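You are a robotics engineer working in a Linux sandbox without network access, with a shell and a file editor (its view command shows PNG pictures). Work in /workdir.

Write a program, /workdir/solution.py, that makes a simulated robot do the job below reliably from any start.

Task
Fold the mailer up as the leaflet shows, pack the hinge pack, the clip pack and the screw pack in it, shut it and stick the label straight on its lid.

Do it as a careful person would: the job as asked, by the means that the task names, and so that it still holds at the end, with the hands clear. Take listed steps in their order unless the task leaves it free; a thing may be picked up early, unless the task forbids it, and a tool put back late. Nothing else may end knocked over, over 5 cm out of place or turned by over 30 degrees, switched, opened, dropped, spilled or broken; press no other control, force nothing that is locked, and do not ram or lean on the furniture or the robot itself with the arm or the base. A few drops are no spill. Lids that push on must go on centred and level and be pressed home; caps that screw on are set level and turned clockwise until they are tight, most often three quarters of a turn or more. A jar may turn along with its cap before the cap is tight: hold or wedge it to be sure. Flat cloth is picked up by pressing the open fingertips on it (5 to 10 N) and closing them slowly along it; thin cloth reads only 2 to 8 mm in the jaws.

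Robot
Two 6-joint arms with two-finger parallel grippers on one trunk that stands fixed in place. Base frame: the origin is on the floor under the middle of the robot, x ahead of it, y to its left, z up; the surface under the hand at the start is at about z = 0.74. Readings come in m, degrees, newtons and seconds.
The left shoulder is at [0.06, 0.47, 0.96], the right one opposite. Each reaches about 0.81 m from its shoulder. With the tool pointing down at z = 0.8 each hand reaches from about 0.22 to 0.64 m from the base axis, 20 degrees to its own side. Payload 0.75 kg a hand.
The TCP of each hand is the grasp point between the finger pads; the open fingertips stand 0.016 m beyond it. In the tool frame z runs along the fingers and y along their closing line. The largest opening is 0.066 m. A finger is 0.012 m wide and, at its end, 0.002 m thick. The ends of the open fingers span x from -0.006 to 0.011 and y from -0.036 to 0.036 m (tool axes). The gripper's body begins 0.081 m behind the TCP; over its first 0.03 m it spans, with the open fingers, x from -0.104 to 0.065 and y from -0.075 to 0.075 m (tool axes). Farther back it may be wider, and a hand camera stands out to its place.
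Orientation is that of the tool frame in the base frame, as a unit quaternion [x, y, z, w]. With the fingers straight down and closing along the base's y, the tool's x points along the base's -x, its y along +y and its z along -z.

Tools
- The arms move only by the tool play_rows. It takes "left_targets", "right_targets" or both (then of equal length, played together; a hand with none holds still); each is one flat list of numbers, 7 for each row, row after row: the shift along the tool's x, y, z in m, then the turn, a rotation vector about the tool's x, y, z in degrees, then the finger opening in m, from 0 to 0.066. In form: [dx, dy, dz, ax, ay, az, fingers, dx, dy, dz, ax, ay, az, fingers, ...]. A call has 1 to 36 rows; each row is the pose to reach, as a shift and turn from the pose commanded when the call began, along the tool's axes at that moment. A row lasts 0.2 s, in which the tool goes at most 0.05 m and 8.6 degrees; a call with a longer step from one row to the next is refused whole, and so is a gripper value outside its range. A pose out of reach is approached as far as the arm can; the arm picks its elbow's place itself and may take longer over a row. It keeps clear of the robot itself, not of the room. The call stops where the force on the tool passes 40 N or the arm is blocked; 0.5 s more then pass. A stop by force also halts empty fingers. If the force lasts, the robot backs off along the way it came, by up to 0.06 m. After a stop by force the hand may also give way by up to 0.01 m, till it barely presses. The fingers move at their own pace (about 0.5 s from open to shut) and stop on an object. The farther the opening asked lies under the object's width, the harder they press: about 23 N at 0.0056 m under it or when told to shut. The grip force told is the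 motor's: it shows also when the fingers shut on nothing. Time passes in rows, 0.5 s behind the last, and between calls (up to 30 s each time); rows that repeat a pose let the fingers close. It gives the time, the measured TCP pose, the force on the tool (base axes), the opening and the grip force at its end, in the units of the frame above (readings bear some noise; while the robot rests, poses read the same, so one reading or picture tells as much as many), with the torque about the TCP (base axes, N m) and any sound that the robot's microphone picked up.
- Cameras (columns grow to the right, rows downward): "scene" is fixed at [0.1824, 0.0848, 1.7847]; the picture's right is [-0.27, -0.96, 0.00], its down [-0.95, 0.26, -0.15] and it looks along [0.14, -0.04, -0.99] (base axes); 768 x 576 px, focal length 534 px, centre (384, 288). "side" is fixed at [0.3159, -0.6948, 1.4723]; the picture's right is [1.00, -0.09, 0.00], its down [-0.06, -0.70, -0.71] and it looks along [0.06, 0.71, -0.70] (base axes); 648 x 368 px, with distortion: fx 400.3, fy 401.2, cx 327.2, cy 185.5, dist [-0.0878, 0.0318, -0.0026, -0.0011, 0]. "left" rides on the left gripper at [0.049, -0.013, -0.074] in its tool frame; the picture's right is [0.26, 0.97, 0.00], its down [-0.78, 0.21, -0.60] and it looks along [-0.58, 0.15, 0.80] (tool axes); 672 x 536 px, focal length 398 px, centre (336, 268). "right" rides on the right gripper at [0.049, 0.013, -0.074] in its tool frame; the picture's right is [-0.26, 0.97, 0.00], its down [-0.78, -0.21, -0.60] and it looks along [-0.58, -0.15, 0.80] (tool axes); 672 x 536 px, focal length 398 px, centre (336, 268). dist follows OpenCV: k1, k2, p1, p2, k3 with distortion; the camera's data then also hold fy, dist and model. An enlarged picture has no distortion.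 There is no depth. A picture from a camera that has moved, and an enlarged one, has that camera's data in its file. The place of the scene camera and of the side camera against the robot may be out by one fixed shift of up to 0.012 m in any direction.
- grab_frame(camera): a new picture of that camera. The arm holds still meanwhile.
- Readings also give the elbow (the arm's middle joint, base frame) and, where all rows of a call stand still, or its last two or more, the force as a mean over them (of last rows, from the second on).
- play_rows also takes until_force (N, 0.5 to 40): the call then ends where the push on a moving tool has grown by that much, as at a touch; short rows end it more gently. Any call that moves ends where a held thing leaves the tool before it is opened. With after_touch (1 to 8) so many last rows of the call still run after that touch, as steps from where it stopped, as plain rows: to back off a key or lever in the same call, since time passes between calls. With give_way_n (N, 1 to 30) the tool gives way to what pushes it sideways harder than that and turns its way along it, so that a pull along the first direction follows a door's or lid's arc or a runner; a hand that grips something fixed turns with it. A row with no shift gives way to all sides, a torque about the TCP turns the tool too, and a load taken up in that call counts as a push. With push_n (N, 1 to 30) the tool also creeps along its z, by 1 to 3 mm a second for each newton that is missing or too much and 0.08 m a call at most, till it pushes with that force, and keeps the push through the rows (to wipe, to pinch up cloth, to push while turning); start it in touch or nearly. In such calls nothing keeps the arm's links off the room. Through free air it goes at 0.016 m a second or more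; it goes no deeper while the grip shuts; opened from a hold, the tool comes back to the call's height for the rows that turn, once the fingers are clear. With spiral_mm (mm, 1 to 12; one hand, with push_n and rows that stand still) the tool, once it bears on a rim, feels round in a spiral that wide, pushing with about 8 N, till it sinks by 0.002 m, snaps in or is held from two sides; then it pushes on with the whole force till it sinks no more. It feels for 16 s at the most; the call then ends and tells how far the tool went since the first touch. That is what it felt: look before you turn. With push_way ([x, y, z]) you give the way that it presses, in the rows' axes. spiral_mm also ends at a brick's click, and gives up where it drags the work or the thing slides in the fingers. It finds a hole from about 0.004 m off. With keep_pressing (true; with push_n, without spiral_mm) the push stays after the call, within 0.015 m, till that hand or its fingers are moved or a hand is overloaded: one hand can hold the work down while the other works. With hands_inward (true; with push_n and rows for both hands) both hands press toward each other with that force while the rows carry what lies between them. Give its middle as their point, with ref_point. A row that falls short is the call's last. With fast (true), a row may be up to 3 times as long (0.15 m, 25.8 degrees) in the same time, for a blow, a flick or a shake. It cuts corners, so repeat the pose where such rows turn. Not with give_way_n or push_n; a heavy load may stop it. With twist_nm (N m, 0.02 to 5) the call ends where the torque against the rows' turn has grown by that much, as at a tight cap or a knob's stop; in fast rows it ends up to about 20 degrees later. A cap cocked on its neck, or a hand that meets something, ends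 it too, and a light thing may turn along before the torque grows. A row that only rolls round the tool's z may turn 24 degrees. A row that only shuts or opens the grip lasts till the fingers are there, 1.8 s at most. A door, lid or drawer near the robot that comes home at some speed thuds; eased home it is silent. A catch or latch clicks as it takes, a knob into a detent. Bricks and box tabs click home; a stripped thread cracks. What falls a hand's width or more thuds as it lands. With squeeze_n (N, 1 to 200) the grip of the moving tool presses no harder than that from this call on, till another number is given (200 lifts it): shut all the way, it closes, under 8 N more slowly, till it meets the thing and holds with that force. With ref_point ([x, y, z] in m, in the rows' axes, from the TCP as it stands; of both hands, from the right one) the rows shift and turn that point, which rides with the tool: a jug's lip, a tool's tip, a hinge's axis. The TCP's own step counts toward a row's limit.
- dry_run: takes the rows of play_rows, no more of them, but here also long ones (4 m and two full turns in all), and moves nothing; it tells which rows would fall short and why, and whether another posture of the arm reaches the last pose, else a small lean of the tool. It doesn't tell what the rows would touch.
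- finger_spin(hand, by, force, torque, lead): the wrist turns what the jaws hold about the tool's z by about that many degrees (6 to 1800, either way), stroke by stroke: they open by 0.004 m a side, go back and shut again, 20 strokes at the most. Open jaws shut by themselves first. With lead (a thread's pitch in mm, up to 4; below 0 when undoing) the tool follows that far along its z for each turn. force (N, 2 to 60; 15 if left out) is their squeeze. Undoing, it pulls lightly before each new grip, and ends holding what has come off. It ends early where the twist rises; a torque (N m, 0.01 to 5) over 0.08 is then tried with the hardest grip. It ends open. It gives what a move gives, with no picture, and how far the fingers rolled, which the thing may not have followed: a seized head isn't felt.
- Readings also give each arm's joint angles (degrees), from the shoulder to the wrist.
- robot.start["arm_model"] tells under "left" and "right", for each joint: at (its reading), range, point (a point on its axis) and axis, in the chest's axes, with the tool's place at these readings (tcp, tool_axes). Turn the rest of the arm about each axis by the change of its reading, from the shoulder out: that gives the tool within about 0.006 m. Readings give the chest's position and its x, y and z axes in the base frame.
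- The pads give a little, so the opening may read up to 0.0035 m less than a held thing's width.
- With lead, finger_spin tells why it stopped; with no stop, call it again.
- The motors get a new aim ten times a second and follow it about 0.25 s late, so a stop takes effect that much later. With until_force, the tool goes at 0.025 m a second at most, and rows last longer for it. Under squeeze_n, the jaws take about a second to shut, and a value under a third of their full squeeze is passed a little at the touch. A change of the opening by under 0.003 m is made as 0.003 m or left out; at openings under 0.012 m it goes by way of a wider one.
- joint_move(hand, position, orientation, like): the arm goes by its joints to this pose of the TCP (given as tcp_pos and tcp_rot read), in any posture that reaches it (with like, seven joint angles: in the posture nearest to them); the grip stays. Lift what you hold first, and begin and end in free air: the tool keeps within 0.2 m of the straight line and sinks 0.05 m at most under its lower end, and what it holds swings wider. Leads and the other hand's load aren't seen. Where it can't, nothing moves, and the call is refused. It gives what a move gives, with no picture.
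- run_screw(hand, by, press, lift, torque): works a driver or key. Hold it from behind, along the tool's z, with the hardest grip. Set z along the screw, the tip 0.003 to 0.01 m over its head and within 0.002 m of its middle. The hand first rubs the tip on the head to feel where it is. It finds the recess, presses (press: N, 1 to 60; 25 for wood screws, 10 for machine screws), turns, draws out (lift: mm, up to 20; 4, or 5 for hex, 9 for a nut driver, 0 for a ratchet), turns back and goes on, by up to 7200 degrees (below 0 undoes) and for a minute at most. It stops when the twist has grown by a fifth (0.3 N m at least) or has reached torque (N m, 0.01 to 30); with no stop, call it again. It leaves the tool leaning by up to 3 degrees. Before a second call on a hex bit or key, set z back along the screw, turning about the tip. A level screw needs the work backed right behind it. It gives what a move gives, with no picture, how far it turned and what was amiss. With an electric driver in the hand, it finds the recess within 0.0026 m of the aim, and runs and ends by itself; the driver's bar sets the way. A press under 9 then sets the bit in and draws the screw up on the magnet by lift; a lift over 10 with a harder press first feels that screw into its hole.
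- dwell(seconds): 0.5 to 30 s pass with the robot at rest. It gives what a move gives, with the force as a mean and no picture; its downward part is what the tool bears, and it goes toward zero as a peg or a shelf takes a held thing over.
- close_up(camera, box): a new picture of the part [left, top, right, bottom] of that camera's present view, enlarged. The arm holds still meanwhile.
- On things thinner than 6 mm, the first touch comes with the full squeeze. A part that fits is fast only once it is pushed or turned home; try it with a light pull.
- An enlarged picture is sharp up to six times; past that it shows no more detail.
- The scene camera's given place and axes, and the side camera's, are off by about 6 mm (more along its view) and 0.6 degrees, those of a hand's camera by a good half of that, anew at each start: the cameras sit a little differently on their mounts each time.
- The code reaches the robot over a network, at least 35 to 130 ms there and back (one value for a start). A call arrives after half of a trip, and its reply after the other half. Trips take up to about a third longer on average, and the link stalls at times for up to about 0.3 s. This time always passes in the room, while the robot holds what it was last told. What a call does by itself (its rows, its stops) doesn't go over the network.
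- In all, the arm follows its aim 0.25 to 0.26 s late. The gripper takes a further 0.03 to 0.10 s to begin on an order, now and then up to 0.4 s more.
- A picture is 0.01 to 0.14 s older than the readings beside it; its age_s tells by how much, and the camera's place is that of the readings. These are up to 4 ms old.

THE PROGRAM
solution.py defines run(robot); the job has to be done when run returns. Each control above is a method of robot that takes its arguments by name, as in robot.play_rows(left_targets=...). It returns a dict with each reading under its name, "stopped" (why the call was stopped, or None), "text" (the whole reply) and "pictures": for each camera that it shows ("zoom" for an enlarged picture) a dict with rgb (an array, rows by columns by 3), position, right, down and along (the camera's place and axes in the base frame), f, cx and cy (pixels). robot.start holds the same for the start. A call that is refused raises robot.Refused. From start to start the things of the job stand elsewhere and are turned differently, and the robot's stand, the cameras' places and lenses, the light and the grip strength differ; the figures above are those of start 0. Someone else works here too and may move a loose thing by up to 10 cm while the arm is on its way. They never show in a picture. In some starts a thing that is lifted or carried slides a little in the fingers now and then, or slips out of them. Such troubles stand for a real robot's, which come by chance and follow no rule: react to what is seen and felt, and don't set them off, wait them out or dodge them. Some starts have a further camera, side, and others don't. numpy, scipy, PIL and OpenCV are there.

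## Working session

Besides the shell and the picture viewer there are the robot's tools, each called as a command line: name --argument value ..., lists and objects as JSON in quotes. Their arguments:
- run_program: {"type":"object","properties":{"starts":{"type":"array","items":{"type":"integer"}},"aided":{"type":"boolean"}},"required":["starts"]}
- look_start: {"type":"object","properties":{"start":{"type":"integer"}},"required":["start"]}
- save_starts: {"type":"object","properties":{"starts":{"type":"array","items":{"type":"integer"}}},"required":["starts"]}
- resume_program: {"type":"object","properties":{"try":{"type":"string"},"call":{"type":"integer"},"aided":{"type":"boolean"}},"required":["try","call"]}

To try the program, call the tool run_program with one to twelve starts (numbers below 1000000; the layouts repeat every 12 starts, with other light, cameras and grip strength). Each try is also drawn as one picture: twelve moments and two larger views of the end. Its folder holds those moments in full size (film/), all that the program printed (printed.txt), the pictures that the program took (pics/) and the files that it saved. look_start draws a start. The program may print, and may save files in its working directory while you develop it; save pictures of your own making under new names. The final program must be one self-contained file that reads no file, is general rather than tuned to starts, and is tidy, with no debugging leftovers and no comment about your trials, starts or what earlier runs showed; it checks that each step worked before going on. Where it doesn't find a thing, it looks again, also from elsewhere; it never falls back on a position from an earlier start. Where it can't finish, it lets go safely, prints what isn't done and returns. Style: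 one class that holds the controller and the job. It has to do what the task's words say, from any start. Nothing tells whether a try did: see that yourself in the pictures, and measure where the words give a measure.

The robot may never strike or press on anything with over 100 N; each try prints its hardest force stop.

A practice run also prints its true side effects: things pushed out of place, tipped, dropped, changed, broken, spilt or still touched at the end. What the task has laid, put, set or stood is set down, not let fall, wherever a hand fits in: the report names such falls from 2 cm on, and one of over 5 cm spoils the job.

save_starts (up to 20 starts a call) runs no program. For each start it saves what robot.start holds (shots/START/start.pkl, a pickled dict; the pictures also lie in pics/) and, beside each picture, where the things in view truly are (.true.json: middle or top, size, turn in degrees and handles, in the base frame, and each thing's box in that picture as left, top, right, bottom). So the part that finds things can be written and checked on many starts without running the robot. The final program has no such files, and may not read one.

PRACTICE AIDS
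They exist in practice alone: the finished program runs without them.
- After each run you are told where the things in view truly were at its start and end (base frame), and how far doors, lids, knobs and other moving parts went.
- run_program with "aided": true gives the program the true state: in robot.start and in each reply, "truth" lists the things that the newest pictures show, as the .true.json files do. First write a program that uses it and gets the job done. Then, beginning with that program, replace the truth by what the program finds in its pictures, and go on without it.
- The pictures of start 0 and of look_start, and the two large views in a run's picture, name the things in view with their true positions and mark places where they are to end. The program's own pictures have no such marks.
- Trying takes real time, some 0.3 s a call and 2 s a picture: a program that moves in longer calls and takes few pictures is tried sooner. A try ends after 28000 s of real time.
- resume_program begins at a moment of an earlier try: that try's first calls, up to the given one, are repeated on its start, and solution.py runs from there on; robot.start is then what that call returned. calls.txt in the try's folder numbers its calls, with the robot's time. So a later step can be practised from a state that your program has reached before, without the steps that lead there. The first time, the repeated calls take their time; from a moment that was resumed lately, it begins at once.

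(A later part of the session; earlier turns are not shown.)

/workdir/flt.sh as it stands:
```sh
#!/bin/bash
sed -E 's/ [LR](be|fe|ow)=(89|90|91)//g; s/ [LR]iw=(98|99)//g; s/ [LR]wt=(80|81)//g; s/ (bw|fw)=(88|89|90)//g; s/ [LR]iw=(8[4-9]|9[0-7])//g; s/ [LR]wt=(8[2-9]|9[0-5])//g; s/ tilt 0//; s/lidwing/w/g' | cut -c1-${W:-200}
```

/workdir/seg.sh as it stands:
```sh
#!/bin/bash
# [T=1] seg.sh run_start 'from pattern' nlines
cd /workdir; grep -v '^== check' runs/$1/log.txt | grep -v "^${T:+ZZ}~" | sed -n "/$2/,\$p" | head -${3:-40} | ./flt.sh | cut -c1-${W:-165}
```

```bash
cd /workdir && cat src/b_ctl.py
```

```text
class Job:
    # ------------------------------------------------------------------ the arms
    def __init__(self, robot):
        self.robot, self.now = robot, robot.start
        self.todo = "placing the blank"                         # the step in hand
        self.table = TABLE
        self.origin, self.yaw = A([350, 0, TABLE]), -90.0       # the mailer's frame
        self.zero = {h: np.zeros(6) for h in HANDS}             # true less read joint angles
        self.mount = {h: np.zeros(6) for h in HANDS}            # true less told place of a hand camera
        self.scene_fix = np.zeros(6)
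        self.shift = {h: np.zeros(3) for h in HANDS}            # true less told place of a shoulder
        self.wrist = {h: np.zeros(6) for h in HANDS}            # true less told seat of the fingers
        self.folds = dict.fromkeys(list(PANELS)[1:], 0.0)       # the angle of each crease
        self.seen = dict(self.folds)                            # these angles at the last look
        self.room = ROOM                                        # points on other things, in the base frame
        self.grip, self.bent = {h: 66.0 for h in HANDS}, {h: 1 for h in HANDS}
        self.sent, self.goal, self.way, self.trim, self.push = {}, {}, {}, {}, {}
        self.clicks = 0                                         # how many the microphone has picked up
        self.locked = set()                                     # sides whose tabs have clicked
        self.packs = {}                                         # each pack's foot, yaw and size as last seen
        self.laid = set()                                       # packs that a hand has set in the mailer
        self.adrift = set()                                     # hands whose command is not exactly known
        for h in HANDS:
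            self.push[h] = np.zeros(3)
            self.rest(h)
        self.scene = View(robot.start["pictures"]["scene"])
        self.cast = {camera: self.colour_cast(View(robot.start["pictures"][camera])) for camera in ("scene", *HANDS)}

    def call(self, name, **arguments):
        try:
            reply = getattr(self.robot, name)(**arguments)
        except self.robot.Refused as refusal:
            raise Trouble(str(refusal)) from None
        if "left_tcp_pos" in reply:
            self.now = reply
        self.clicks += sum(heard.count("click") for heard in re.findall("heard:.*", reply["text"]))
        return reply

    def reading(self, h):
        tool = Rotation.from_quat(self.now[h + "_tcp_rot"]).as_matrix()
        return 1000 * A(self.now[h + "_tcp_pos"]) + tool @ TIP, tool

    def joints(self, h):
        """The joint angles as read, refined by the finer reading of the tool's pose."""
        coarse = np.delete(A(self.now[h + "_joint angles"], float), 2)
        fine = inverse(h, *self.reading(h), np.copysign(1, coarse[4]))
        return fine if fine is not None and abs(fine - coarse).max() < 1 else coarse

    def opening(self, h):
        return 1000 * self.now[h + "_opening"]

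    def stopped(self, h):
        """After a stop the robot commands the pose that it measured; an arm that rests on nothing has sagged since."""
        q = self.joints(h)
        self.sent[h] = forward(h, q - (self.push[h][2] > -10) * yielding(h, q, np.zeros(3))[0])
        self.adrift.add(h)

    def rest(self, h):
        """Takes the arm's present pose as its aim."""
        self.stopped(h)
        self.goal[h], self.way[h], self.trim[h], self.push[h] = self.joints(h), np.zeros(6), np.zeros(6), np.zeros(3)

    def anchor(self, h):
        """Rows are relative; in free air, this gives the hand the command that it is thought to have."""
        place, tool = self.sent[h]
        self.call("joint_move", hand=h, position=((place - tool @ TIP) / 1000).tolist(),
                  orientation=Rotation.from_matrix(tool).as_quat().tolist(),
                  like=np.insert(self.goal[h], 2, 0).tolist())
        self.adrift.discard(h)

    def rebend(self, h, bent):
        """Bends a wrist down (1) or up (-1), high over its own side of the table."""
        if self.bent[h] != bent:
            place = self.local([440, -330 * SIDE[h], self.table + 220])
            tools = {1: pointing(25 * SIDE[h] - self.yaw, 78), -1: pointing(10 * SIDE[h] - self.yaw, 28, 90 * SIDE[h])}
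            self.fly(**{h: (place, tools[-bent])})
            self.bent[h] = bent
            q = self.goal[h] = self.solve(h, place, tools[bent])
            self.sent[h] = forward(h, q - yielding(h, q, np.zeros(3))[0])
            self.anchor(h)

    def world(self, place):
        return self.origin + A(place, float) @ turn("z", self.yaw).T

    def local(self, place):
        return (A(place, float) - self.origin) @ turn("z", self.yaw)

    def true_pose(self, h, q):
        place, tool = forward(h, q + self.zero[h])
        return place + self.shift[h] + tool @ self.wrist[h][:3], tool @ rotation(self.wrist[h][3:])

    def pose_at(self, h, q):
        place, tool = self.true_pose(h, q)
        return self.local(place), turn("z", -self.yaw) @ tool

    def pose(self, h):
        """Where the fingertips truly are, in the mailer's frame."""
        return self.pose_at(h, self.joints(h))

    def aim(self, h):
        return self.pose_at(h, self.goal[h])

    def lag(self, h):
        return self.pose(h)[0] - self.aim(h)[0]

    def solve(self, h, place, tool):
        tool = turn("z", self.yaw) @ tool @ rotation(-self.wrist[h][3:])
        q = inverse(h, self.world(place) - self.shift[h] - tool @ self.wrist[h][:3], tool, self.bent[h])
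        return None if q is None else q - self.zero[h]

    def reach(self, h, place, tool):
        """Joint angles for a pose; at the end of the arm's reach the tool leans a little, away from the shoulder."""
        lean = unit(np.cross(tool[:, 2], place - self.local([60, -470 * SIDE[h], 960])))
        for angle in np.arange(0, 12, 0.5):
            q = self.solve(h, place, rotation(angle * lean) @ tool)
            if q is not None:
                return q
        raise Trouble(f"the {h} hand cannot reach {np.round(self.world(place))}")

    def easy(self, h, place, tool):
        """Whether a pose lies well within reach, with the wrist bent enough to be steered."""
        q = self.solve(h, place, tool)
        return q is not None and q[2] > 34 and abs(q[4]) > 24

    def path(self, h, stops, step=30, swing=6.5):
        """Rows (joints, opening, push) through stops of (place, tool axes, opening, push); None keeps one."""
        rows = []
        last = [*self.aim(h), self.grip[h], self.push[h]]
        for stop in stops:
            stop = list(stop) + [None] * 4
            new = [a if b is None else A(b, float) for a, b in zip(last, stop)]
            spin = rotvec(last[1].T @ new[1])
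            n = int(np.ceil(max(1, norm(new[0] - last[0]) / step, norm(spin) / swing,
                                norm(new[3] - last[3]) / 4) - 1e-3))
            for u in np.arange(1, n + 1) / n:
                q = self.reach(h, last[0] + u * (new[0] - last[0]), last[1] @ rotation(u * spin))
                rows.append((q, float(new[2]), last[3] + u * (new[3] - last[3])))
            last = new
        return rows

    @staticmethod
    def sweep(h, q0, q1):
        """Joint angles, row by row, of a quick move through free air."""
        places, tools = zip(*(forward(h, q) for q in np.linspace(q0, q1, 11)))
        pace = max(norm(np.diff(places, axis=0)).max() / 72,
                   max(norm(rotvec(a.T @ b)) for a, b in zip(tools, tools[1:])) / 17)
        n = int(np.ceil(10 * pace)) + 1
        return [q0 + u * (q1 - q0) for u in (np.r_[0.5, np.arange(1.5, n - 1), n - 1] / (n - 1) if n > 1 else [1])]

    def obstacles(self, h, but=None):
        """Points on all that a hand has to keep clear of, but for the pack of that name."""
        card = np.vstack([DOTS[key] @ axes[:, :2].T + shift + 1.5 * axes[:, 2]
                          for key, (axes, shift, _) in panels(self.folds).items()])
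        place, tool = self.aim(OTHER[h])
        return np.vstack([card[card[:, 2] > 6], place + HAND @ tool.T, self.local(self.room)]
                         + [self.local(self.pack_top(name)) for name in self.packs if name != but])

    def route(self, h, place, tool, grip=None, load=None):
        """Rows that take the arm by its joints to a pose, with a detour where the direct way is not clear."""
        grip = self.grip[h] if grip is None else grip
        start, goal, points = self.goal[h], self.reach(h, place, tool), self.obstacles(h, load)
        width = max(grip, self.grip[h], self.opening(h))

        def near(q):
            place, tool = self.pose_at(h, q)
            ways = [(0, 0, 70), (0, -50, 90), (90 * SIDE[h], -30, 60), -90 * tool[:, 2],
                    (0, -40, 170), (120 * SIDE[h], -60, 150)]
            if load:
                ways = [(0, 0, 30), (70 * SIDE[h], 0, 10), (90 * SIDE[h], -60, 20), (0, -70, 20), *ways[:2]]
            return [q] + [v for v in (self.solve(h, place + way, tool) for way in ways) if v is not None]

        def risk(q0, q1):
            count = 2 + int(abs(q1 - q0).max() / 3)
            poses = [self.pose_at(h, q) for q in np.linspace(q0, q1, count)[1:-1]]
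            return sum(max(0, 22 - min(clearance(points, *pose, width, bool(load)), pose[0][2] + 5)) ** 2 / 20
                       for pose in poses) + abs(q1 - q0).max() / 30

        legs = [(start, goal)]
        if risk(start, goal) > abs(goal - start).max() / 30 + 3:
            outs, ins = ([(risk(q, v), v) for v in near(q)] for q in (start, goal))
            (_, out), (_, into) = min(product(outs, ins), key=lambda p: p[0][0] + p[1][0] + risk(p[0][1], p[1][1]))
            legs = [(a, b) for a, b in ((start, out), (out, into), (into, goal)) if a is not b]
        rows = [q for a, b in legs for q in [*self.sweep(h, a, b), b]][:-1]
        return [(q, grip, np.zeros(3)) for q in rows]

    def play(self, plans, ways=None, resume=6, **options):
        """Plays rows for one hand or both, with each joint's sag and friction made up for."""
        count = max(map(len, plans.values()))
        for first in range(0, count, 36):
            targets = {}
            for h, plan in plans.items():
                origin, axes = self.sent[h]
                origin, targets[h + "_targets"] = origin - axes @ TIP, []
                for k in range(first, min(first + 36, count)):
                    q, self.grip[h], self.push[h] = plan[min(k, len(plan) - 1)]
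                    self.way[h] = ways[h] if ways else np.clip(self.way[h] + (q - self.goal[h]) / 0.1, -1, 1)
                    self.goal[h] = q
                    sag, band = yielding(h, q, turn("z", self.yaw) @ self.push[h])
                    place, tool = self.sent[h] = forward(h, q - sag + band * self.way[h] + self.trim[h])
                    shift = (place - tool @ TIP - origin) @ axes / 1000
                    targets[h + "_targets"] += [*map(float, shift), *map(float, rotvec(axes.T @ tool)),
                                                float(np.clip(self.grip[h] / 1000, 0, 0.066))]
            reply = self.call("play_rows", **targets, **options)
            if "held thing" in (reply["stopped"] or "") and resume:
                # Card that yields between the fingers is taken for a thing that slips: go on from there.
                done = first + int(re.search(r"row (\d+)", reply["stopped"])[1]) - 1
                for h in HANDS:
                    self.stopped(h)
                rest = {h: plans.get(h, [])[done:] or [(self.goal[h], self.grip[h], self.push[h])] for h in HANDS}
                return self.play(rest, resume=resume - 1, **options)
            astray = any(norm(self.lag(h)) > 35 + 5 * norm(self.push[h][:2]) for h in plans)
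            if reply["stopped"] or "out of reach" in reply["text"] or astray:
                for h in HANDS if reply["stopped"] else plans:
                    self.rest(h)
                raise Trouble(reply["stopped"] or "a hand fell short of its way")

    def go(self, h, *stops, step=30, swing=6.5, **options):
        """Takes a hand through stops. If the other holds the mailer down, it takes up the sideways push."""
        plans, other = {h: self.path(h, stops, step, swing)}, OTHER[h]
        if self.push[other][2] < -10:
            plans[other] = [(self.goal[other], self.grip[other],
                             self.push[other] + 0.8 * (self.push[h] - push) * [1, 1, 0])
                            for *_, push in plans[h]]
        self.play(plans, **options)

    def fly(self, **poses):
        """Takes hands through free air to (place, tool axes[, opening])."""
        for h in poses:
            self.trim[h] = np.zeros(6)
        self.play({h: self.route(h, *pose) for h, pose in poses.items()}, fast=True)
        for h in self.adrift & set(poses):
            self.anchor(h)

    def settle(self, *hands, within=0.8):
        """Trims the command of hands in free air till they stand where they should."""
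        for most in (16, 13, 10, 8):
            plans, ways = {}, {}
            for h in (h for h in hands if norm(self.lag(h)) > within):
                if norm(self.lag(h)) > most:
                    raise Trouble(f"something is in the {h} hand's way")
                error = self.goal[h] - self.joints(h)
                error *= abs(error) > [0.04, 0.04, 0.05, 0.1, 0.1, 0.3]
                back = (error != 0) & (error * self.way[h] <= 0)
                self.trim[h] = self.trim[h] + np.clip(np.where(back, 0.5, 1) * error, -1, 1)
                plans[h] = [(self.goal[h], self.grip[h], self.push[h])]
                ways[h] = np.where(back, np.sign(error), self.way[h])
            if not plans:
                break
            self.play(plans, ways)

    def park(self, *hands):
        """Takes hands up and aside, out of the scene camera's way."""
        for h in hands:
            self.rebend(h, 1)
        poses = {h: (self.local([300, -400 * SIDE[h], self.table + 230]), pointing(55 * SIDE[h] - self.yaw, 75))
                 for h in hands}
        if self.adrift or any(norm(self.aim(h)[0] - place) > 1 for h, (place, _) in poses.items()):
            self.fly(**poses)

    def venture(self, step):
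        """Does a step; if it meets with trouble, says so and draws the hands back."""
        try:
            step()
        except Trouble as trouble:
            print(f"Trouble with {self.todo}: {trouble}")
            self.let_go()

    def let_go(self):
        """Takes all pushes off and draws the hands back from the work, the one that holds it down last."""
        for h in sorted(HANDS, key=lambda h: -self.push[h][2]):
            place, tool = self.aim(h)
            ways = (-65 * tool[:, 2] + 10 * UP, 65 * UP, 30 * UP) if place[2] < 170 else ()
            for way in ways:
                try:
                    self.go(h, (None, None, None, 0 * UP), (None, None, min(66, self.opening(h) + 10)), (None,),
                            (place + way,), step=12)
                    break
                except Trouble:
                    place = self.aim(h)[0]
```

```bash
cd /workdir && cat src/i_job.py src/z_run.py && cat dev/final.py
```

```text
    # ------------------------------------------------------------------ the job
    def achieve(self, what, where, step, done, *doubtful, holder=None, tries=4):
        """Does a step, with the mailer at that place and held down, till a look at it shows that it has worked."""
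        def held_step():
            self.bring(where)
            if holder:
                self.hold_end(holder)
                self.ang('held', holder)
            step(attempt)
            if holder:
                self.release(holder, up=max(40, 85 - self.aim(holder)[0][2]))

        self.todo = what
        for attempt in self.attempts(what, tries):
            self.venture(held_step)
            self.look(*doubtful)
            if done():
                return
        raise Trouble(f"{tries} tries did not do it")

    def fold_end(self, h, where, roomy):
        """Folds the ears of one end in, raises its side wall at the roomy place and rolls it over them."""
        side = SIDE[h]
        ears, outer = [(name, side) for name in EARS], ("outer", side)
        self.achieve(f"the {h} ears", where, lambda attempt: self.fold_ears(h, attempt),
                     lambda: all(self.folds[ear] > 72 for ear in ears), *ears, "front", "back", ("wing", side),
                     holder=OTHER[h])
        self.achieve(f"the {h} side wall", roomy, lambda attempt: self.raise_side(h, attempt),
                     lambda: self.folds[outer] > 42 and self.side_turn(h) > 75, outer, holder=OTHER[h])
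        self.achieve(f"the {h} inner wall", where, lambda attempt: self.close_side(h, attempt),
                     lambda: side in self.locked and self.folds[outer] > 80, outer, holder=OTHER[h])
        self.folds.update(side_folds(side, SIDE_STATES[-1]), front=90.0, back=89.0)

    def fold_tray(self):
        self.achieve("raising the lid", HOME, self.lift_back, lambda: self.folds["back"] > 25, "back")
        self.achieve("the front wall", LEFT_WORK, lambda _: self.raise_front(),
                     lambda: self.folds["front"] > 84, "front", tries=6)
        self.achieve("the back wall", self.clear_of_feeder(LEFT_WORK, *BACK_HOLD), self.crease_back,
                     lambda: self.folds["back"] > 85.5, "back")
        self.fold_end("left", LEFT_WORK, LEFT_WORK)
        place, tool = self.stroke("right", ("outer", 1), OUTER, 0)[:2]
        self.fold_end("right", RIGHT_WORK, self.clear_of_feeder(RIGHT_WORK, place + [30, 0, 0], tool))

    def pack(self, name):
        def done():
            self.locate(name)
            return name in self.laid and self.stowed(name)

        self.locate(name)
        self.achieve(f"the {name}", RIGHT_WORK, lambda _: self.stow("left", name), done, tries=6)

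    def shut(self):
        self.achieve("the tuck flap", RIGHT_WORK, lambda attempt: self.crease_tuck("left", 116 + 5 * attempt),
                     lambda: self.look_aside("tuck", 45, 170, 50) > 50, holder="right")
        for h in HANDS:
            self.achieve(f"the {h} wing", RIGHT_WORK, lambda attempt: self.crease_wing(h, 170 + 2 * attempt),
                         lambda: self.folds["wing", SIDE[h]] > 78, ("wing", SIDE[h]))
        self.achieve("shutting the lid", RIGHT_WORK, lambda attempt: self.shut_lid("left", attempt),
                     self.lid_is_shut, "lid")

    def work(self):
        self.get_ready()
        self.view_room()
        self.make_room()
        self.fold_tray()
        for name in PACKS:
            self.pack(name)
        self.shut()
        self.achieve("the label", LABEL_WORK, lambda _: self.stick_label(), self.labelled)
        self.achieve("pressing the label down", LABEL_WORK, lambda _: self.dab_label("left"), self.lid_is_shut)
        self.park(*HANDS)

    def finish(self):
        """Does the job; where it cannot be finished, lets go and tells what is left."""
        try:
            self.work()
        except Trouble as trouble:
            print(f"Not done: {self.todo} and all that follows ({trouble}).")
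            self.let_go()
            with suppress(Trouble):
                self.park(*HANDS)
        else:
            print("The mailer is folded, packed, shut and labelled.")


def run(robot):
    Job(robot).finish()
import glob,re,sys
s=''.join(open(f).read() for f in sorted(glob.glob('/workdir/src/[a-z]_*.py')))
out=[]
for l in s.split('\n'):
    t=l.strip()
    if t.startswith(("print('","self.show(","self.ang(","self.snap(","self.check(","self.cost =")): continue
    out.append(l)
s='\n'.join(out).replace('self.attempts(what, tries)','range(tries)').replace('self.fit_error','errors_left').replace('errors_left','left_over')
s=re.sub(r'(\S)\n(    # -----)',r'\1\n\n\2',s).replace('class Job:\n\n    # ---','class Job:\n    # ---')
s=re.sub(r'(\S)\n(    def )',lambda m:m[0],s)
s=re.sub(r"\n\n\n(    # -----)",r"\n\n\1",s)
open(sys.argv[1] if sys.argv[1:] else '/workdir/solution.py','w').write(s)
```

```bash
cd /workdir && T=1 W=170 ./seg.sh 143_start192 'clip pack' 70 | head -120
```

```text
locate clip pack (array([575.14, 275.71, 739.46]), np.float64(75.05793914288546), array([70, 36, 17])) 7.933037760229707
locate screw pack (array([396.23, 308.28, 739.46]), np.float64(16.680281277343322), array([55, 36, 17])) 8.561462515242953
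seen screw pack (array([396.05, 307.91, 739.46]), np.float64(16.591288857499528), array([55, 36, 17])) 9.515212942342869 [-0.19 -0.36  0.  ]
slide screw pack [396.23 308.28 756.46] [400.   330.   756.46]
~ 150 t=162.8 l p=[-323.5   60.2   26. ] e=[-0.4 -0.2  1. ] F=[0. 0. 0.] op=0
~ 151 t=163.6 l p=[-322.8   60.7   23.8] e=[ 0.3  0.3 -1.2] F=[0. 0. 0.] op=0
~ 152 t=164.4 l p=[-322.4   59.4   23.7] e=[ 0.7 -1.  -1.3] F=[0. 0. 0.] op=0
~ 153 t=165.2 l p=[-322.8   61.3   26. ] e=[0.2 0.9 1. ] F=[0. 0. 0.] op=0
~ 154 t=165.9 l p=[-322.3   60.7   25.4] e=[0.8 0.3 0.4] F=[0. 0. 0.] op=0
~ 155 t=167.1 l p=[-323.9   59.9   17. ] e=[-0.9 -0.5  0. ] F=[ 0.  0. -6.] op=0
~ 156 t=168.3 l p=[-348.4   64.4   17. ] e=[-3.3 -0.1  0. ] F=[-1.4  0.3 -6. ] op=0
~ 157 t=169.2 l p=[-348.5   64.4   17. ] e=[-3.4 -0.1  0. ] F=[-0.7  0.3 -6. ] op=0
~ 158 t=170.2 l p=[-348.5   64.4   17. ] e=[-3.4 -0.1  0. ] F=[ 0.1  0.3 -6. ] op=0
~ 159 t=171.2 l p=[-346.8   64.8   17.1] e=[-1.7  0.3  0.1] F=[ 0.8  0.3 -6. ] op=0
~ 160 t=173.1 l p=[-348.1   65.8   46.6] e=[-3.   1.3 -0.4] F=[0. 0. 0.] op=10
locate hinge pack (array([276.83, 343.61, 739.46]), np.float64(38.086982291406365), array([70, 42, 17])) 6.507023584653212
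locate clip pack (array([575.14, 275.72, 739.46]), np.float64(75.0470693153079), array([70, 36, 17])) 8.273044987036918
locate screw pack (array([401.03, 331.5 , 739.46]), np.float64(17.548511517976745), array([55, 36, 17])) 8.964419130323694
===== raising the lid 0 167 175.5
~ 169 t=180.0 r p=[ 69.4 178.4  10.3] e=[-0.6 -1.6 -0.7] F=[0. 0. 0.] op=0
~ 170 t=180.8 r p=[ 69.7 182.   11.6] e=[-0.3  2.   0.6] F=[0. 0. 0.] op=0
~ 171 t=181.6 r p=[ 70.5 180.7  11.5] e=[0.5 0.7 0.5] F=[0. 0. 0.] op=0
~ 172 t=182.3 r p=[ 69.3 178.7  10.9] e=[-0.7 -1.3 -0.1] F=[0. 0. 0.] op=0
~ 173 t=183.2 r p=[ 71.  180.2   9.8] e=[ 1.   0.2 -1.2] F=[0. 0. 0.] op=0
~ 174 t=185.2 r p=[ 71.4 179.8   3.8] e=[ 1.4 -0.2  0.8] F=[  0.   0. -22.] op=0
~ 176 t=188.7 l p=[-106.9  178.5    9.7] e=[ 2.1 -1.5 -0.9] F=[0. 0. 0.] op=66 | r p=[ 71.4 179.8   3.8] e=[ 1.4 -0.2  0.8] F=[  0.   0. -22.] op=0
~ 177 t=189.8 l p=[-109.9  180.7    9.2] e=[-0.8  0.7 -1.4] F=[0. 0. 0.] op=66 | r p=[ 71.4 179.8   3.8] e=[ 1.4 -0.2  0.8] F=[  0.   0. -22.] op=0
~ 178 t=190.6 l p=[-110.8  179.8   10.6] e=[-1.8 -0.2 -0. ] F=[0. 0. 0.] op=66 | r p=[ 71.4 179.8   3.8] e=[ 1.4 -0.2  0.8] F=[  0.   0. -22.] op=0
~ 179 t=191.3 l p=[-109.8  179.9   10.8] e=[-0.8 -0.1  0.2] F=[0. 0. 0.] op=66 | r p=[ 71.4 179.8   3.8] e=[ 1.4 -0.2  0.8] F=[  0.   0. -22.] op=0
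~ 180 t=192.7 l p=[-109.2  179.6    2.8] e=[-1.2 -0.4 -1.8] F=[ 0.  0. -4.] op=66 | r p=[ 71.4 179.8   3.8] e=[ 1.4 -0.2  0.8] F=[  0.   0. -22.] op=0
~ 181 t=194.1 l p=[-99.6 177.6   3.5] e=[ 0.4 -2.4  0.7] F=[ 3.  -0.  -1.5] op=66 | r p=[ 71.7 179.9   3.8] e=[ 1.7 -0.1  0.8] F=[ -2.4   0.  -22. ] op=0
~ 182 t=195.0 l p=[-99.6 177.6   3.5] e=[ 0.4 -2.4  0.7] F=[ 3. -0. -5.] op=66 | r p=[ 71.7 180.    3.8] e=[ 1.7 -0.   0.8] F=[ -2.4   0.  -22. ] op=0
~ 183 t=196.0 l p=[-99.4 178.2   3.7] e=[ 0.6 -1.8  0.9] F=[ 4.5 -0.   0. ] op=66 | r p=[ 71.9 180.1   3.7] e=[1.9 0.1 0.7] F=[ -3.6   0.  -22. ] op=0
~ 184 t=198.8 l p=[-95.4 178.4  23.1] e=[-3.7 -1.6 -4.8] F=[ 2.8 -0.  -0.3] op=66 | r p=[ 71.7 180.    3.8] e=[ 1.7 -0.   0.8] F=[ -2.2   0.  -22. ] op=0
  more 6.1 1.0
~ 185 t=199.8 l p=[-93.8 178.5  26.5] e=[-2.1 -1.5 -1.4] F=[ 3.3 -0.   0.6] op=66 | r p=[ 71.8 180.1   3.8] e=[1.8 0.1 0.8] F=[ -2.7   0.  -22. ] op=0
crank 4.5 -1.8 0.6 [-2.09 -1.49 -1.43]
~ 186 t=200.9 l p=[-109.7  178.7   28.1] e=[-0.7 -1.3  0.2] F=[0. 0. 0.] op=66 | r p=[ 71.4 179.9   3.7] e=[ 1.4 -0.1  0.7] F=[  0.   0. -22.] op=0
~ 187 t=203.5 r p=[ 71.9 180.7  33.5] e=[1.9 0.7 0.5] F=[0. 0. 0.] op=0
~ 189 t=208.6 r p=[ 24.4 -18.2  12.9] e=[-0.6 -2.2 -1.1] F=[0. 0. 0.] op=66
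~ 190 t=209.4 r p=[ 24.  -14.6  15.5] e=[-1.   1.4  1.5] F=[0. 0. 0.] op=66
~ 191 t=210.2 r p=[ 26.  -16.1  13.8] e=[ 1.  -0.1 -0.2] F=[0. 0. 0.] op=66
~ 192 t=211.0 r p=[ 26.9 -16.2  11.8] e=[ 1.9 -0.2 -2.2] F=[0. 0. 0.] op=66
~ 193 t=211.7 r p=[ 24.  -16.3  14.6] e=[-1.  -0.3  0.6] F=[0. 0. 0.] op=66
~ 194 t=213.7 r p=[ 24.3 -15.1   6.4] e=[-0.7  0.9  0.4] F=[  0.   0. -22.] op=66
~ 196 t=218.1 l p=[-113.1  180.3   33.7] e=[ 0.5  0.3 -0.7] F=[0. 0. 0.] op=66 | r p=[ 24.2 -15.    6.6] e=[-0.8  1.   0.6] F=[  0.   0. -22.] op=66
~ 197 t=219.2 l p=[-113.   180.    26.7] e=[ 0.6 -0.  -0.7] F=[ 0.  0. -3.] op=65 | r p=[ 24.2 -14.8   6.6] e=[-0.8  1.2  0.6] F=[  0.   0. -22.] op=66
~ 198 t=221.4 l p=[-86.4 179.2  27.4] e=[ 1.2 -0.8 -1.3] F=[1. 0. 0.] op=66 | r p=[ 24.2 -15.    6.6] e=[-0.8  1.   0.6] F=[ -0.8   0.  -22. ] op=66
~ 200 t=230.2 l p=[-97.7   9.1 131.4] e=[-1.1 -0.9 -0.8] F=[ 0.  -1.1  0. ] op=66 | r p=[ 24.  -15.    6.7] e=[-1.   1.   0.7] F=[  0.    0.9 -22. ] op=66
held t=239.8 l p=[-97.6   7.6 132.1] err=[-0.9 -2.4 -0.1] rot=[-0.1  0.3 -0.4] op=66.0
~ 202 t=243.0 l p=[-95.4 113.8 115. ] e=[-0.1 -1.5 -1. ] F=[0. 0. 0.] op=66 | r p=[ 24.1 -15.1   6.7] e=[-0.9  0.9  0.7] F=[  0.   0. -22.] op=66
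~ 203 t=244.1 l p=[-153.1  108.6  132.1] e=[-0.7  1.7 -0.5] F=[0. 0. 0.] op=66 | r p=[ 24.1 -15.1   6.7] e=[-0.9  0.9  0.7] F=[  0.   0. -22.] op=66
~ 204 t=246.7 r p=[ 23.4 -15.4  36.7] e=[-1.6  0.6  0.7] F=[0. 0. 0.] op=66
     fit 0.996 [340.3 -14. ] -89.3 front=3 back=48
===== the front wall 0 206 249.6
~ 208 t=253.9 r p=[ 14.5 -14.6  11.2] e=[-0.5 -2.6  0.2] F=[0. 0. 0.] op=0
~ 209 t=254.7 r p=[ 16.3 -11.5   9. ] e=[ 1.3  0.5 -2. ] F=[0. 0. 0.] op=0
~ 210 t=255.4 r p=[ 14.  -12.1  11.9] e=[-1.  -0.1  0.9] F=[0. 0. 0.] op=0
~ 211 t=256.2 r p=[ 15.6 -12.   10.2] e=[ 0.6 -0.  -0.8] F=[0. 0. 0.] op=0
~ 212 t=257.0 r p=[ 14.4 -12.2  11.2] e=[-0.6 -0.2  0.2] F=[0. 0. 0.] op=0
~ 213 t=258.3 r p=[ 15.6 -12.4   2.3] e=[ 0.6 -0.4 -0.7] F=[  0.   0. -12.] op=0
~ 214 t=260.1 r p=[19.5 37.6  2.4] e=[ 2.9  3.9 -0.6] F=[  0.1   3.3 -12. ] op=0
~ 215 t=261.1 r p=[19.8 38.9  2.2] e=[ 3.2  5.2 -0.8] F=[ -0.1   3.  -12. ] op=0
~ 216 t=262.1 r p=[19.9 39.   2.2] e=[ 3.3  5.3 -0.8] F=[ -0.4   2.5 -12. ] op=0
~ 217 t=263.0 r p=[20.  38.9  2.2] e=[ 3.4  5.3 -0.8] F=[ -0.7   2.1 -12. ] op=0
~ 218 t=265.2 r p=[19.1 37.8 33.4] e=[2.4 4.1 0.4] F=[0. 0. 0.] op=0
     fit 0.996 [389.4 -16.7] -88.0 front=2 back=45
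~ 222 t=271.1 r p=[70.6 21.1 10.1] e=[-0.4 -0.9 -0.9] F=[0. 0. 0.] op=0
~ 223 t=271.9 r p=[70.2 23.  12. ] e=[-0.8  1.   1. ] F=[0. 0. 0.] op=0
~ 224 t=272.7 r p=[70.5 22.8 12.4] e=[-0.5  0.8  1.4] F=[0. 0. 0.] op=0
```

```bash
cd /workdir && grep -n "===== the clip pack" runs/143_start192/log.txt; awk '/===== the clip pack 0/{f=1} f{print} /===== the screw pack 0/{if(f)exit}' runs/143_start192/log.txt | cut -c1-150 | head -60
```

```text
436:===== the clip pack 0 566 943.5
456:===== the clip pack 1 591 982.6
489:===== the clip pack 2 628 1033.1
506:===== the clip pack 3 647 1061.0
===== the clip pack 0 566 943.5
== checkpoint the_clip_pack0 call 566 t=943.5
seen clip pack (array([576.24, 276.06, 739.46]), np.float64(75.17530506433478), array([70, 36, 17])) 11.679107309412137 [1.06 0.31 0.  ]
~ 571 t=950.0 l p=[-235.9  200.4    7.3] e=[2.1 2.3 1.3] F=[0. 0. 0.] op=57
~ 572 t=952.7 l p=[-236.5  198.9    4.5] e=[ 1.5  0.8 -1.5] F=[0. 0. 0.] op=35
~ 573 t=953.9 l p=[-238.8  195.3   36.8] e=[-0.8 -2.8 -3.2] F=[0. 0. 0.] op=35
~ 575 t=964.0 l p=[-269.4  -45.5   55. ] e=[ 0.6 -0.5  0. ] F=[0. 0. 0.] op=35
~ 576 t=965.6 l p=[-180.5  -41.2   86.5] e=[-0.5 -1.2 -0.6] F=[0. 0. 0.] op=35
     fit 0.981 [383.5  33.6] -88.7 front=90 back=88
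~ 578 t=968.1 l p=[-51.4  -9.7  79.5] e=[-2.4  0.3 -1.6] F=[0. 0. 0.] op=35
STOP 579 stopped in row 4 (left hand): the held thing left the tool; the commanded pose is now the measured one
~ 580 t=971.9 l p=[-45.2   7.3  37.9] e=[3.8 1.3 0.8] F=[0. 0. 0.] op=12 | r p=[432.7 -95.2 229.7] e=[ 1.2 -1.5 -0.3] F=[0. 0. 0.] op=30
~ 580 t=971.9 l p=[-45.2   7.3  37.9] e=[3.8 1.3 0.8] F=[0. 0. 0.] op=12
~ 581 t=972.8 l p=[-49.    5.8  37.5] e=[ 0.  -0.2  0.4] F=[0. 0. 0.] op=12
~ 582 t=974.3 l p=[-49.    9.5  23.5] e=[-0.   3.5 10.4] F=[ 0.  0. -3.] op=13
Trouble with the clip pack: the clip pack is not in the fingers
~ 583 t=977.1 l p=[-38.4 -14.8  80.7] e=[-2.5 -0.7 -2.8] F=[0. 0. 0.] op=22
     fit 0.381 [400.6   0.8] -88.6 front=90 back=88
     fit 0.985 [400.9 -13.5] -88.8 front=90 back=88
locate clip pack (array([389.85, 114.42, 739.46]), np.float64(2.521094805147922), array([70, 36, 17])) 7.581647500846478
===== the clip pack 1 591 982.6
== checkpoint the_clip_pack1 call 591 t=982.6
~ 593 t=987.4 l p=[-86.9 -28.7  68.9] e=[-0.9 -0.7 -0.1] F=[0. 0. 0.] op=0 | r p=[ 86.3 -29.1  68.3] e=[ 0.3 -1.1 -0.7] F=[0. 0. 0.] op=0
~ 594 t=988.1 l p=[-85.8 -27.3  69.1] e=[0.2 0.7 0.1] F=[0. 0. 0.] op=0 | r p=[ 85.8 -27.   69.5] e=[-0.2  1.   0.5] F=[0. 0. 0.] op=0
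~ 595 t=989.0 r p=[ 85.6 -26.4  70.1] e=[-0.4  1.6  1.1] F=[0. 0. 0.] op=0
~ 596 t=989.7 r p=[ 86.4 -28.2  68.4] e=[ 0.4 -0.2 -0.6] F=[0. 0. 0.] op=0
~ 597 t=991.1 l p=[-84.7 -28.7  60.9] e=[ 1.3 -0.7 -0.1] F=[  0.   0. -12.] op=0 | r p=[ 84.4 -31.2  59.7] e=[-1.6 -3.2 -1.3] F=[  0.   0. -12.] op=0
~ 598 t=992.9 l p=[-136.7  -52.7   60.7] e=[ 3.9 -6.8 -0.3] F=[ -3.2  -1.  -12. ] op=0 | r p=[ 29.8 -59.8  58.9] e=[ -1.6 -10.2  -2.1] F=[ -3.1  -1.2 
~ 599 t=993.9 l p=[-137.1  -52.7   61. ] e=[ 3.4 -6.8 -0. ] F=[ -3.6  -0.3 -12. ] op=0 | r p=[ 28.4 -59.9  58.6] e=[ -3.1 -10.3  -2.4] F=[ -3.   -0.1 
~ 600 t=994.8 l p=[-138.2  -52.5   60.5] e=[ 2.3 -6.6 -0.5] F=[ -4.    0.5 -12. ] op=0 | r p=[ 27.5 -59.2  58.9] e=[-3.9 -9.6 -2.1] F=[ -2.6   1.  -12
~ 601 t=995.8 l p=[-138.9  -51.8   60.6] e=[ 1.6 -5.9 -0.4] F=[ -4.3   1.3 -12. ] op=0 | r p=[ 26.7 -58.4  58.6] e=[-4.8 -8.8 -2.4] F=[ -2.2   2.  -12
~ 602 t=998.2 l p=[-141.3  -43.4   90.5] e=[-0.8  2.5 -0.5] F=[0. 0. 0.] op=10 | r p=[ 29.8 -52.   90.1] e=[-1.6 -2.5 -0.9] F=[0. 0. 0.] op=10
     fit 0.982 [378.   40.7] -90.1 front=90 back=88
~ 606 t=1004.0 r p=[ 87.1 -28.7  68.4] e=[ 1.1 -0.7 -0.6] F=[0. 0. 0.] op=30
~ 607 t=1004.8 r p=[ 85.2 -27.5  69.1] e=[-0.8  0.5  0.1] F=[0. 0. 0.] op=30
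~ 608 t=1005.6 r p=[ 85.7 -28.5  68.1] e=[-0.3 -0.5 -0.9] F=[0. 0. 0.] op=30
~ 609 t=1006.3 r p=[ 86.3 -26.2  69.8] e=[0.3 1.8 0.8] F=[0. 0. 0.] op=30
~ 610 t=1007.1 r p=[ 86.1 -28.1  68.7] e=[ 0.1 -0.1 -0.3] F=[0. 0. 0.] op=30
~ 611 t=1008.9 r p=[ 84.7 -30.8  60.9] e=[-1.3 -2.8 -0.1] F=[ -1.3   0.  -16. ] op=29
~ 613 t=1014.9 l p=[-70.7  13.6  34.6] e=[3.  1.9 6.6] F=[0. 0. 0.] op=0 | r p=[ 84.6 -30.8  60.9] e=[-1.4 -2.8 -0.1] F=[ -1.3   0.  -16. ] op=29
~ 614 t=1015.7 l p=[-69.8  13.6  33.1] e=[4.  1.9 5.1] F=[0. 0. 0.] op=0 | r p=[ 84.5 -30.7  60.9] e=[-1.5 -2.7 -0.1] F=[ -1.3   0.  -16. ] op=29
~ 615 t=1016.5 l p=[-69.4  13.7  32.2] e=[4.4 2.  4.2] F=[0. 0. 0.] op=0 | r p=[ 84.5 -30.7  60.9] e=[-1.5 -2.7 -0.1] F=[ -1.3   0.  -16. ] op=29
~ 616 t=1017.2 l p=[-69.4  13.7  32.1] e=[4.4 2.  4.1] F=[0. 0. 0.] op=0 | r p=[ 84.5 -30.7  60.9] e=[-1.5 -2.7 -0.1] F=[ -1.3   0.  -16. ] op=29
~ 617 t=1018.0 l p=[-69.2  13.7  31.8] e=[4.5 2.  3.8] F=[0. 0. 0.] op=0 | r p=[ 84.4 -30.7  60.9] e=[-1.6 -2.7 -0.1] F=[ -1.3   0.  -16. ] op=29
~ 618 t=1019.2 l p=[-66.   13.7  28.5] e=[7.7 2.  8.5] F=[ 0.  0. -6.] op=0 | r p=[ 84.4 -30.7  60.9] e=[-1.6 -2.7 -0.1] F=[ -1.3   0.  -16. ] op=29
~ 619 t=1020.5 l p=[-53.   -3.6   7.5] e=[ -4.   -9.6 -12.5] F=[ 1.5 -0.4 -6. ] op=0 | r p=[ 84.3 -30.7  60.9] e=[-1.7 -2.7 -0.1] F=[ -1.3   0.  -16. 
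~ 620 t=1021.5 l p=[-53.2  -3.5   7.2] e=[ -4.2  -9.5 -12.8] F=[ 1.8  0.4 -6. ] op=0 | r p=[ 84.4 -30.7  60.9] e=[-1.6 -2.7 -0.1] F=[ -1.3   0.  -16. 
~ 621 t=1022.5 l p=[-53.1  -3.6   7. ] e=[ -4.1  -9.6 -13. ] F=[ 2.2  1.2 -6. ] op=0 | r p=[ 84.4 -30.7  60.9] e=[-1.6 -2.7 -0.1] F=[ -1.3   0.  -16. 
~ 622 t=1023.5 l p=[-51.7  -3.    4.5] e=[ -2.7  -9.  -15.5] F=[ 2.5  2.  -6. ] op=0 | r p=[ 84.4 -30.7  60.9] e=[-1.6 -2.7 -0.1] F=[ -1.3   0.  -16. 
~ 623 t=1025.4 l p=[-60.2  -1.   31.8] e=[-11.2  -7.  -18.2] F=[0. 0. 0.] op=10 | r p=[ 83.4 -31.9  60.9] e=[-2.6 -3.9 -0.1] F=[ -1.3   0.  -16. ] op=
~ 624 t=1027.8 r p=[ 83.2 -30.4  92. ] e=[-2.8 -2.4  1. ] F=[0. 0. 0.] op=30
     fit 0.985 [375.9  42.4] -89.1 front=90 back=88
locate clip pack (array([374.66, 160.16, 739.46]), np.float64(0.9575322534920488), array([70, 36, 17])) 52.45278220446033
===== the clip pack 2 628 1033.1
== checkpoint the_clip_pack2 call 628 t=1033.1
seen clip pack (array([374.62, 161.11, 739.46]), np.float64(0.12709929662953412), array([70, 36, 17])) 8.311422514517192 [-0.04  0.95  0.  ]
slide clip pack [374.66 160.16 756.46] [300.   330.   756.46]
~ 633 t=1044.0 l p=[-119.9    2.3   24.3] e=[-1.3  1.7 -0.7] F=[0. 0. 0.] op=34
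~ 634 t=1044.8 l p=[-119.8   -0.3   24.4] e=[-1.1 -0.9 -0.6] F=[0. 0. 0.] op=22
~ 635 t=1045.8 l p=[-116.9    0.5   25.2] e=[ 1.8 -0.1  0.2] F=[0. 0. 0.] op=2
```

```bash
cd /workdir && ls runs/143_start192 runs/143_start192/pics | head -150 | tr '\n' ' '; sed -n 570,592p runs/143_start192/calls.txt | cut -c1-220; grep -n "def check_place" -A14 src/*.py; grep -n "def bring" -A30 src/d_place.py
```

```text
runs/143_start192: calls.txt ck_end.pkl ck_pressing_the_label_down0.pkl ck_raising_the_lid0.pkl ck_shutting_the_lid0.pkl ck_the_back_wall0.pkl ck_the_clip_pack0.pkl ck_the_clip_pack1.pkl ck_the_clip_pack2.pkl ck_the_clip_pack3.pkl ck_the_front_wall0.pkl ck_the_hinge_pack0.pkl ck_the_label0.pkl ck_the_left_ears0.pkl ck_the_left_inner_wall0.pkl ck_the_left_side_wall0.pkl ck_the_left_wing0.pkl ck_the_right_ears0.pkl ck_the_right_inner_wall0.pkl ck_the_right_side_wall0.pkl ck_the_right_wing0.pkl ck_the_screw_pack0.pkl ck_the_tuck_flap0.pkl film film.png g001_look.pkl g002_look.pkl g003_look.pkl g004_look.pkl g005_look.pkl g006_look.pkl g007_look.pkl g008_look.pkl g009_look.pkl g010_look.pkl g011_look.pkl g012_look.pkl g013_look.pkl g014_look.pkl g015_look.pkl g016_look.pkl g017_look.pkl g018_look.pkl g019_look.pkl g020_look.pkl g021_look.pkl g022_look.pkl g023_look.pkl g024_look.pkl g025_look.pkl g026_look.pkl g027_look.pkl g028_look.pkl g029_look.pkl g030_look.pkl g031_look.pkl g032_look.pkl g033_look.pkl g034_look.pkl g035_look.pkl g036_look.pkl g037_look.pkl g038_look.pkl g039_look.pkl g040_look.pkl g041_look.pkl log.txt pics printed.txt s001_look.png s002_look.png s003_look.png s004_look.png s005_look.png s006_look.png s007_look.png s008_look.png s009_look.png s010_look.png s011_look.png s012_look.png s013_look.png s014_look.png s015_look.png s016_look.png s017_look.png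 s018_look.png s019_look.png s020_look.png s021_look.png s022_look.png s023_look.png s024_look.png s025_look.png s026_look.png s027_look.png s028_look.png s029_look.png s030_look.png s031_look.png s032_look.png s033_look.png s034_look.png s035_look.png s036_look.png s037_look.png s038_look.png s039_look.png s040_look.png s041_look.png s042_end_scene.png solution.py  runs/143_start192/pics: 000_left.json 000_left.png 000_right.json 000_right.png 000_scene.json 000_scene.png 000_side.json 000_side.png 004_scene.json 004_scene.png 005_zoom.json 005_zoom.png 008_left.json 008_left.png 012_left.json 012_left.png 015_left.json 015_left.png 019_left.json 019_left.png 022_left.json 022_left.png 026_left.json 026_left.png 029_left.json 029_left.png 033_left.json 033_left.png 038_right.json 038_right.png 041_right.json 041_right.png 045_right.json 045_right.png 048_right.json 570 948.8 s play_rows
571 950.0 s play_rows
572 952.7 s play_rows
573 953.9 s play_rows
574 962.9 s play_rows
575 964.0 s play_rows
576 965.6 s play_rows
577 965.7 s close_up
578 968.1 s play_rows
579 971.1 s play_rows
580 971.9 s play_rows
581 972.8 s play_rows
582 974.3 s play_rows
583 977.1 s play_rows
584 981.1 s play_rows
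585 981.8 s joint_move
586 982.6 s joint_move
587 982.7 s close_up
588 983.2 s grab_frame
589 983.5 s close_up
590 983.9 s grab_frame
591 984.0 s close_up
592 986.4 s play_rows
src/c_see.py:157:    def check_place(self):
src/c_see.py-158-        """Makes sure, past the hands, that the mailer still lies where it was."""
src/c_see.py-159-        known = origin, yaw, _ = self.origin, self.yaw, self.folds
src/c_see.py-160-        share = self.fit(self.scene_view(self.world([0, 40, 30]), 600))
src/c_see.py-161-        moved = share < 0.5 or norm(self.origin - origin) > 7 or abs(self.yaw - yaw) > 4
src/c_see.py-162-        self.origin, self.yaw, self.folds = known
src/c_see.py-163-        if moved:
src/c_see.py-164-            raise Trouble("the mailer has been moved")
src/c_see.py-165-
src/c_see.py-166-    def view_room(self):
src/c_see.py-167-        """Notes the post bin and the label feeder as things to keep clear of."""
src/c_see.py-168-        view, inside = self.scene_view(), True
src/c_see.py-169-        for height in (35, 90):
src/c_see.py-170-            colours, grid = self.plan_view(view, self.table + height, 14)
src/c_see.py-171-            red, green, blue = np.moveaxis(colours, -1, 0)
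107:    def bring(self, goal):
108-        """Slides the mailer till it lies square at that place; it takes two hands to turn it or once it is packed."""
109-        for _ in range(4):
110-            shift, angle = self.local([*goal, self.table]), wrap(-90 - self.yaw)
111-            if norm(shift) < 14 and abs(angle) < 5.5:
112-                return
113-            if abs(angle) > 4 or any(map(self.in_mailer, self.packs)):
114-                spots, angle = {h: self.end_spot(h) for h in HANDS}, np.clip(angle, -25, 25)
115-            else:
116-                h = "left" if self.origin[1] + goal[1] > 30 else "right"
117-                spots, angle = {h: posed(h, (15, -12, 3), 150, 84, -120)}, 0
118-            self.drag({h: (A([u * shift + turn("z", u * angle) @ place for u in (0, 0.5, 1)]),
119-                           turn("z", angle) @ tool) for h, (place, tool) in spots.items()})
120-            carried = {name: self.local(self.packs[name][0]) for name in self.packs if self.in_mailer(name)}
121-            self.origin, self.yaw = self.world(shift), self.yaw + angle
122-            self.packs.update({name: (self.world(foot), self.packs[name][1] + angle, self.packs[name][2])
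123-                               for name, foot in carried.items()})
124-            self.look()
125-
126-    def at_home(self):
127-        return norm(self.origin[:2] - HOME) < 9 and abs(wrap(self.yaw + 90)) < 3
128-
129-    def get_ready(self):
130-        """Calibrates hands and cameras on the flat blank and brings it before the robot, lid away."""
131-        self.find_blank()
132-        for _ in range(5):
133-            before, at_home = self.world(OUTLINE @ np.eye(2, 3)), self.at_home()
134-            views = self.survey()
135-            view = self.find_blank()
136-            if norm(self.world(OUTLINE @ np.eye(2, 3)) - before).max() > 3:
137-                continue
```

```bash
cd /workdir && grep -l "mailer has been moved" runs/*/log.txt runs/*/printed.txt 2>/dev/null; echo ---; grep -c "" /dev/null; grep -H "Trouble with the .* pack" runs/1[0-9][0-9]_*/printed.txt runs/1[0-9][0-9]_*/log.txt 2>/dev/null | cut -c1-170 | sort -u | head -50; grep -n "check_place" src/*.py
```

```text
---
0
runs/108_start48/log.txt:Trouble with the hinge pack: the hinge pack is not in the fingers
runs/108_start55/log.txt:Trouble with the clip pack: the clip pack is not in the fingers
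runs/116_start91/log.txt:Trouble with the screw pack: stopped in row 1 (left hand): the force on the tool passed its limit at 40 N (the readings are from after the stop);
runs/116_start93/log.txt:Trouble with the hinge pack: the hinge pack is not in the fingers
runs/130_start162/log.txt:Trouble with the hinge pack: the hinge pack is not in the fingers
runs/130_start162/log.txt:Trouble with the screw pack: the screw pack is not in the fingers
runs/131_start172/printed.txt:Trouble with the screw pack: the screw pack is not in the fingers
runs/137_start188/log.txt:Trouble with the clip pack: the clip pack is not in the fingers
runs/143_start192/log.txt:Trouble with the clip pack: the clip pack is not in the fingers
runs/143_start195/log.txt:Trouble with the hinge pack: a finger came down on the hinge pack
runs/143_start195/log.txt:Trouble with the screw pack: stopped in row 2 (left hand): the force on the tool passed its limit at 40 N (the readings are from after the stop)
src/c_see.py:157:    def check_place(self):
src/f_pack.py:171:        self.check_place()
```

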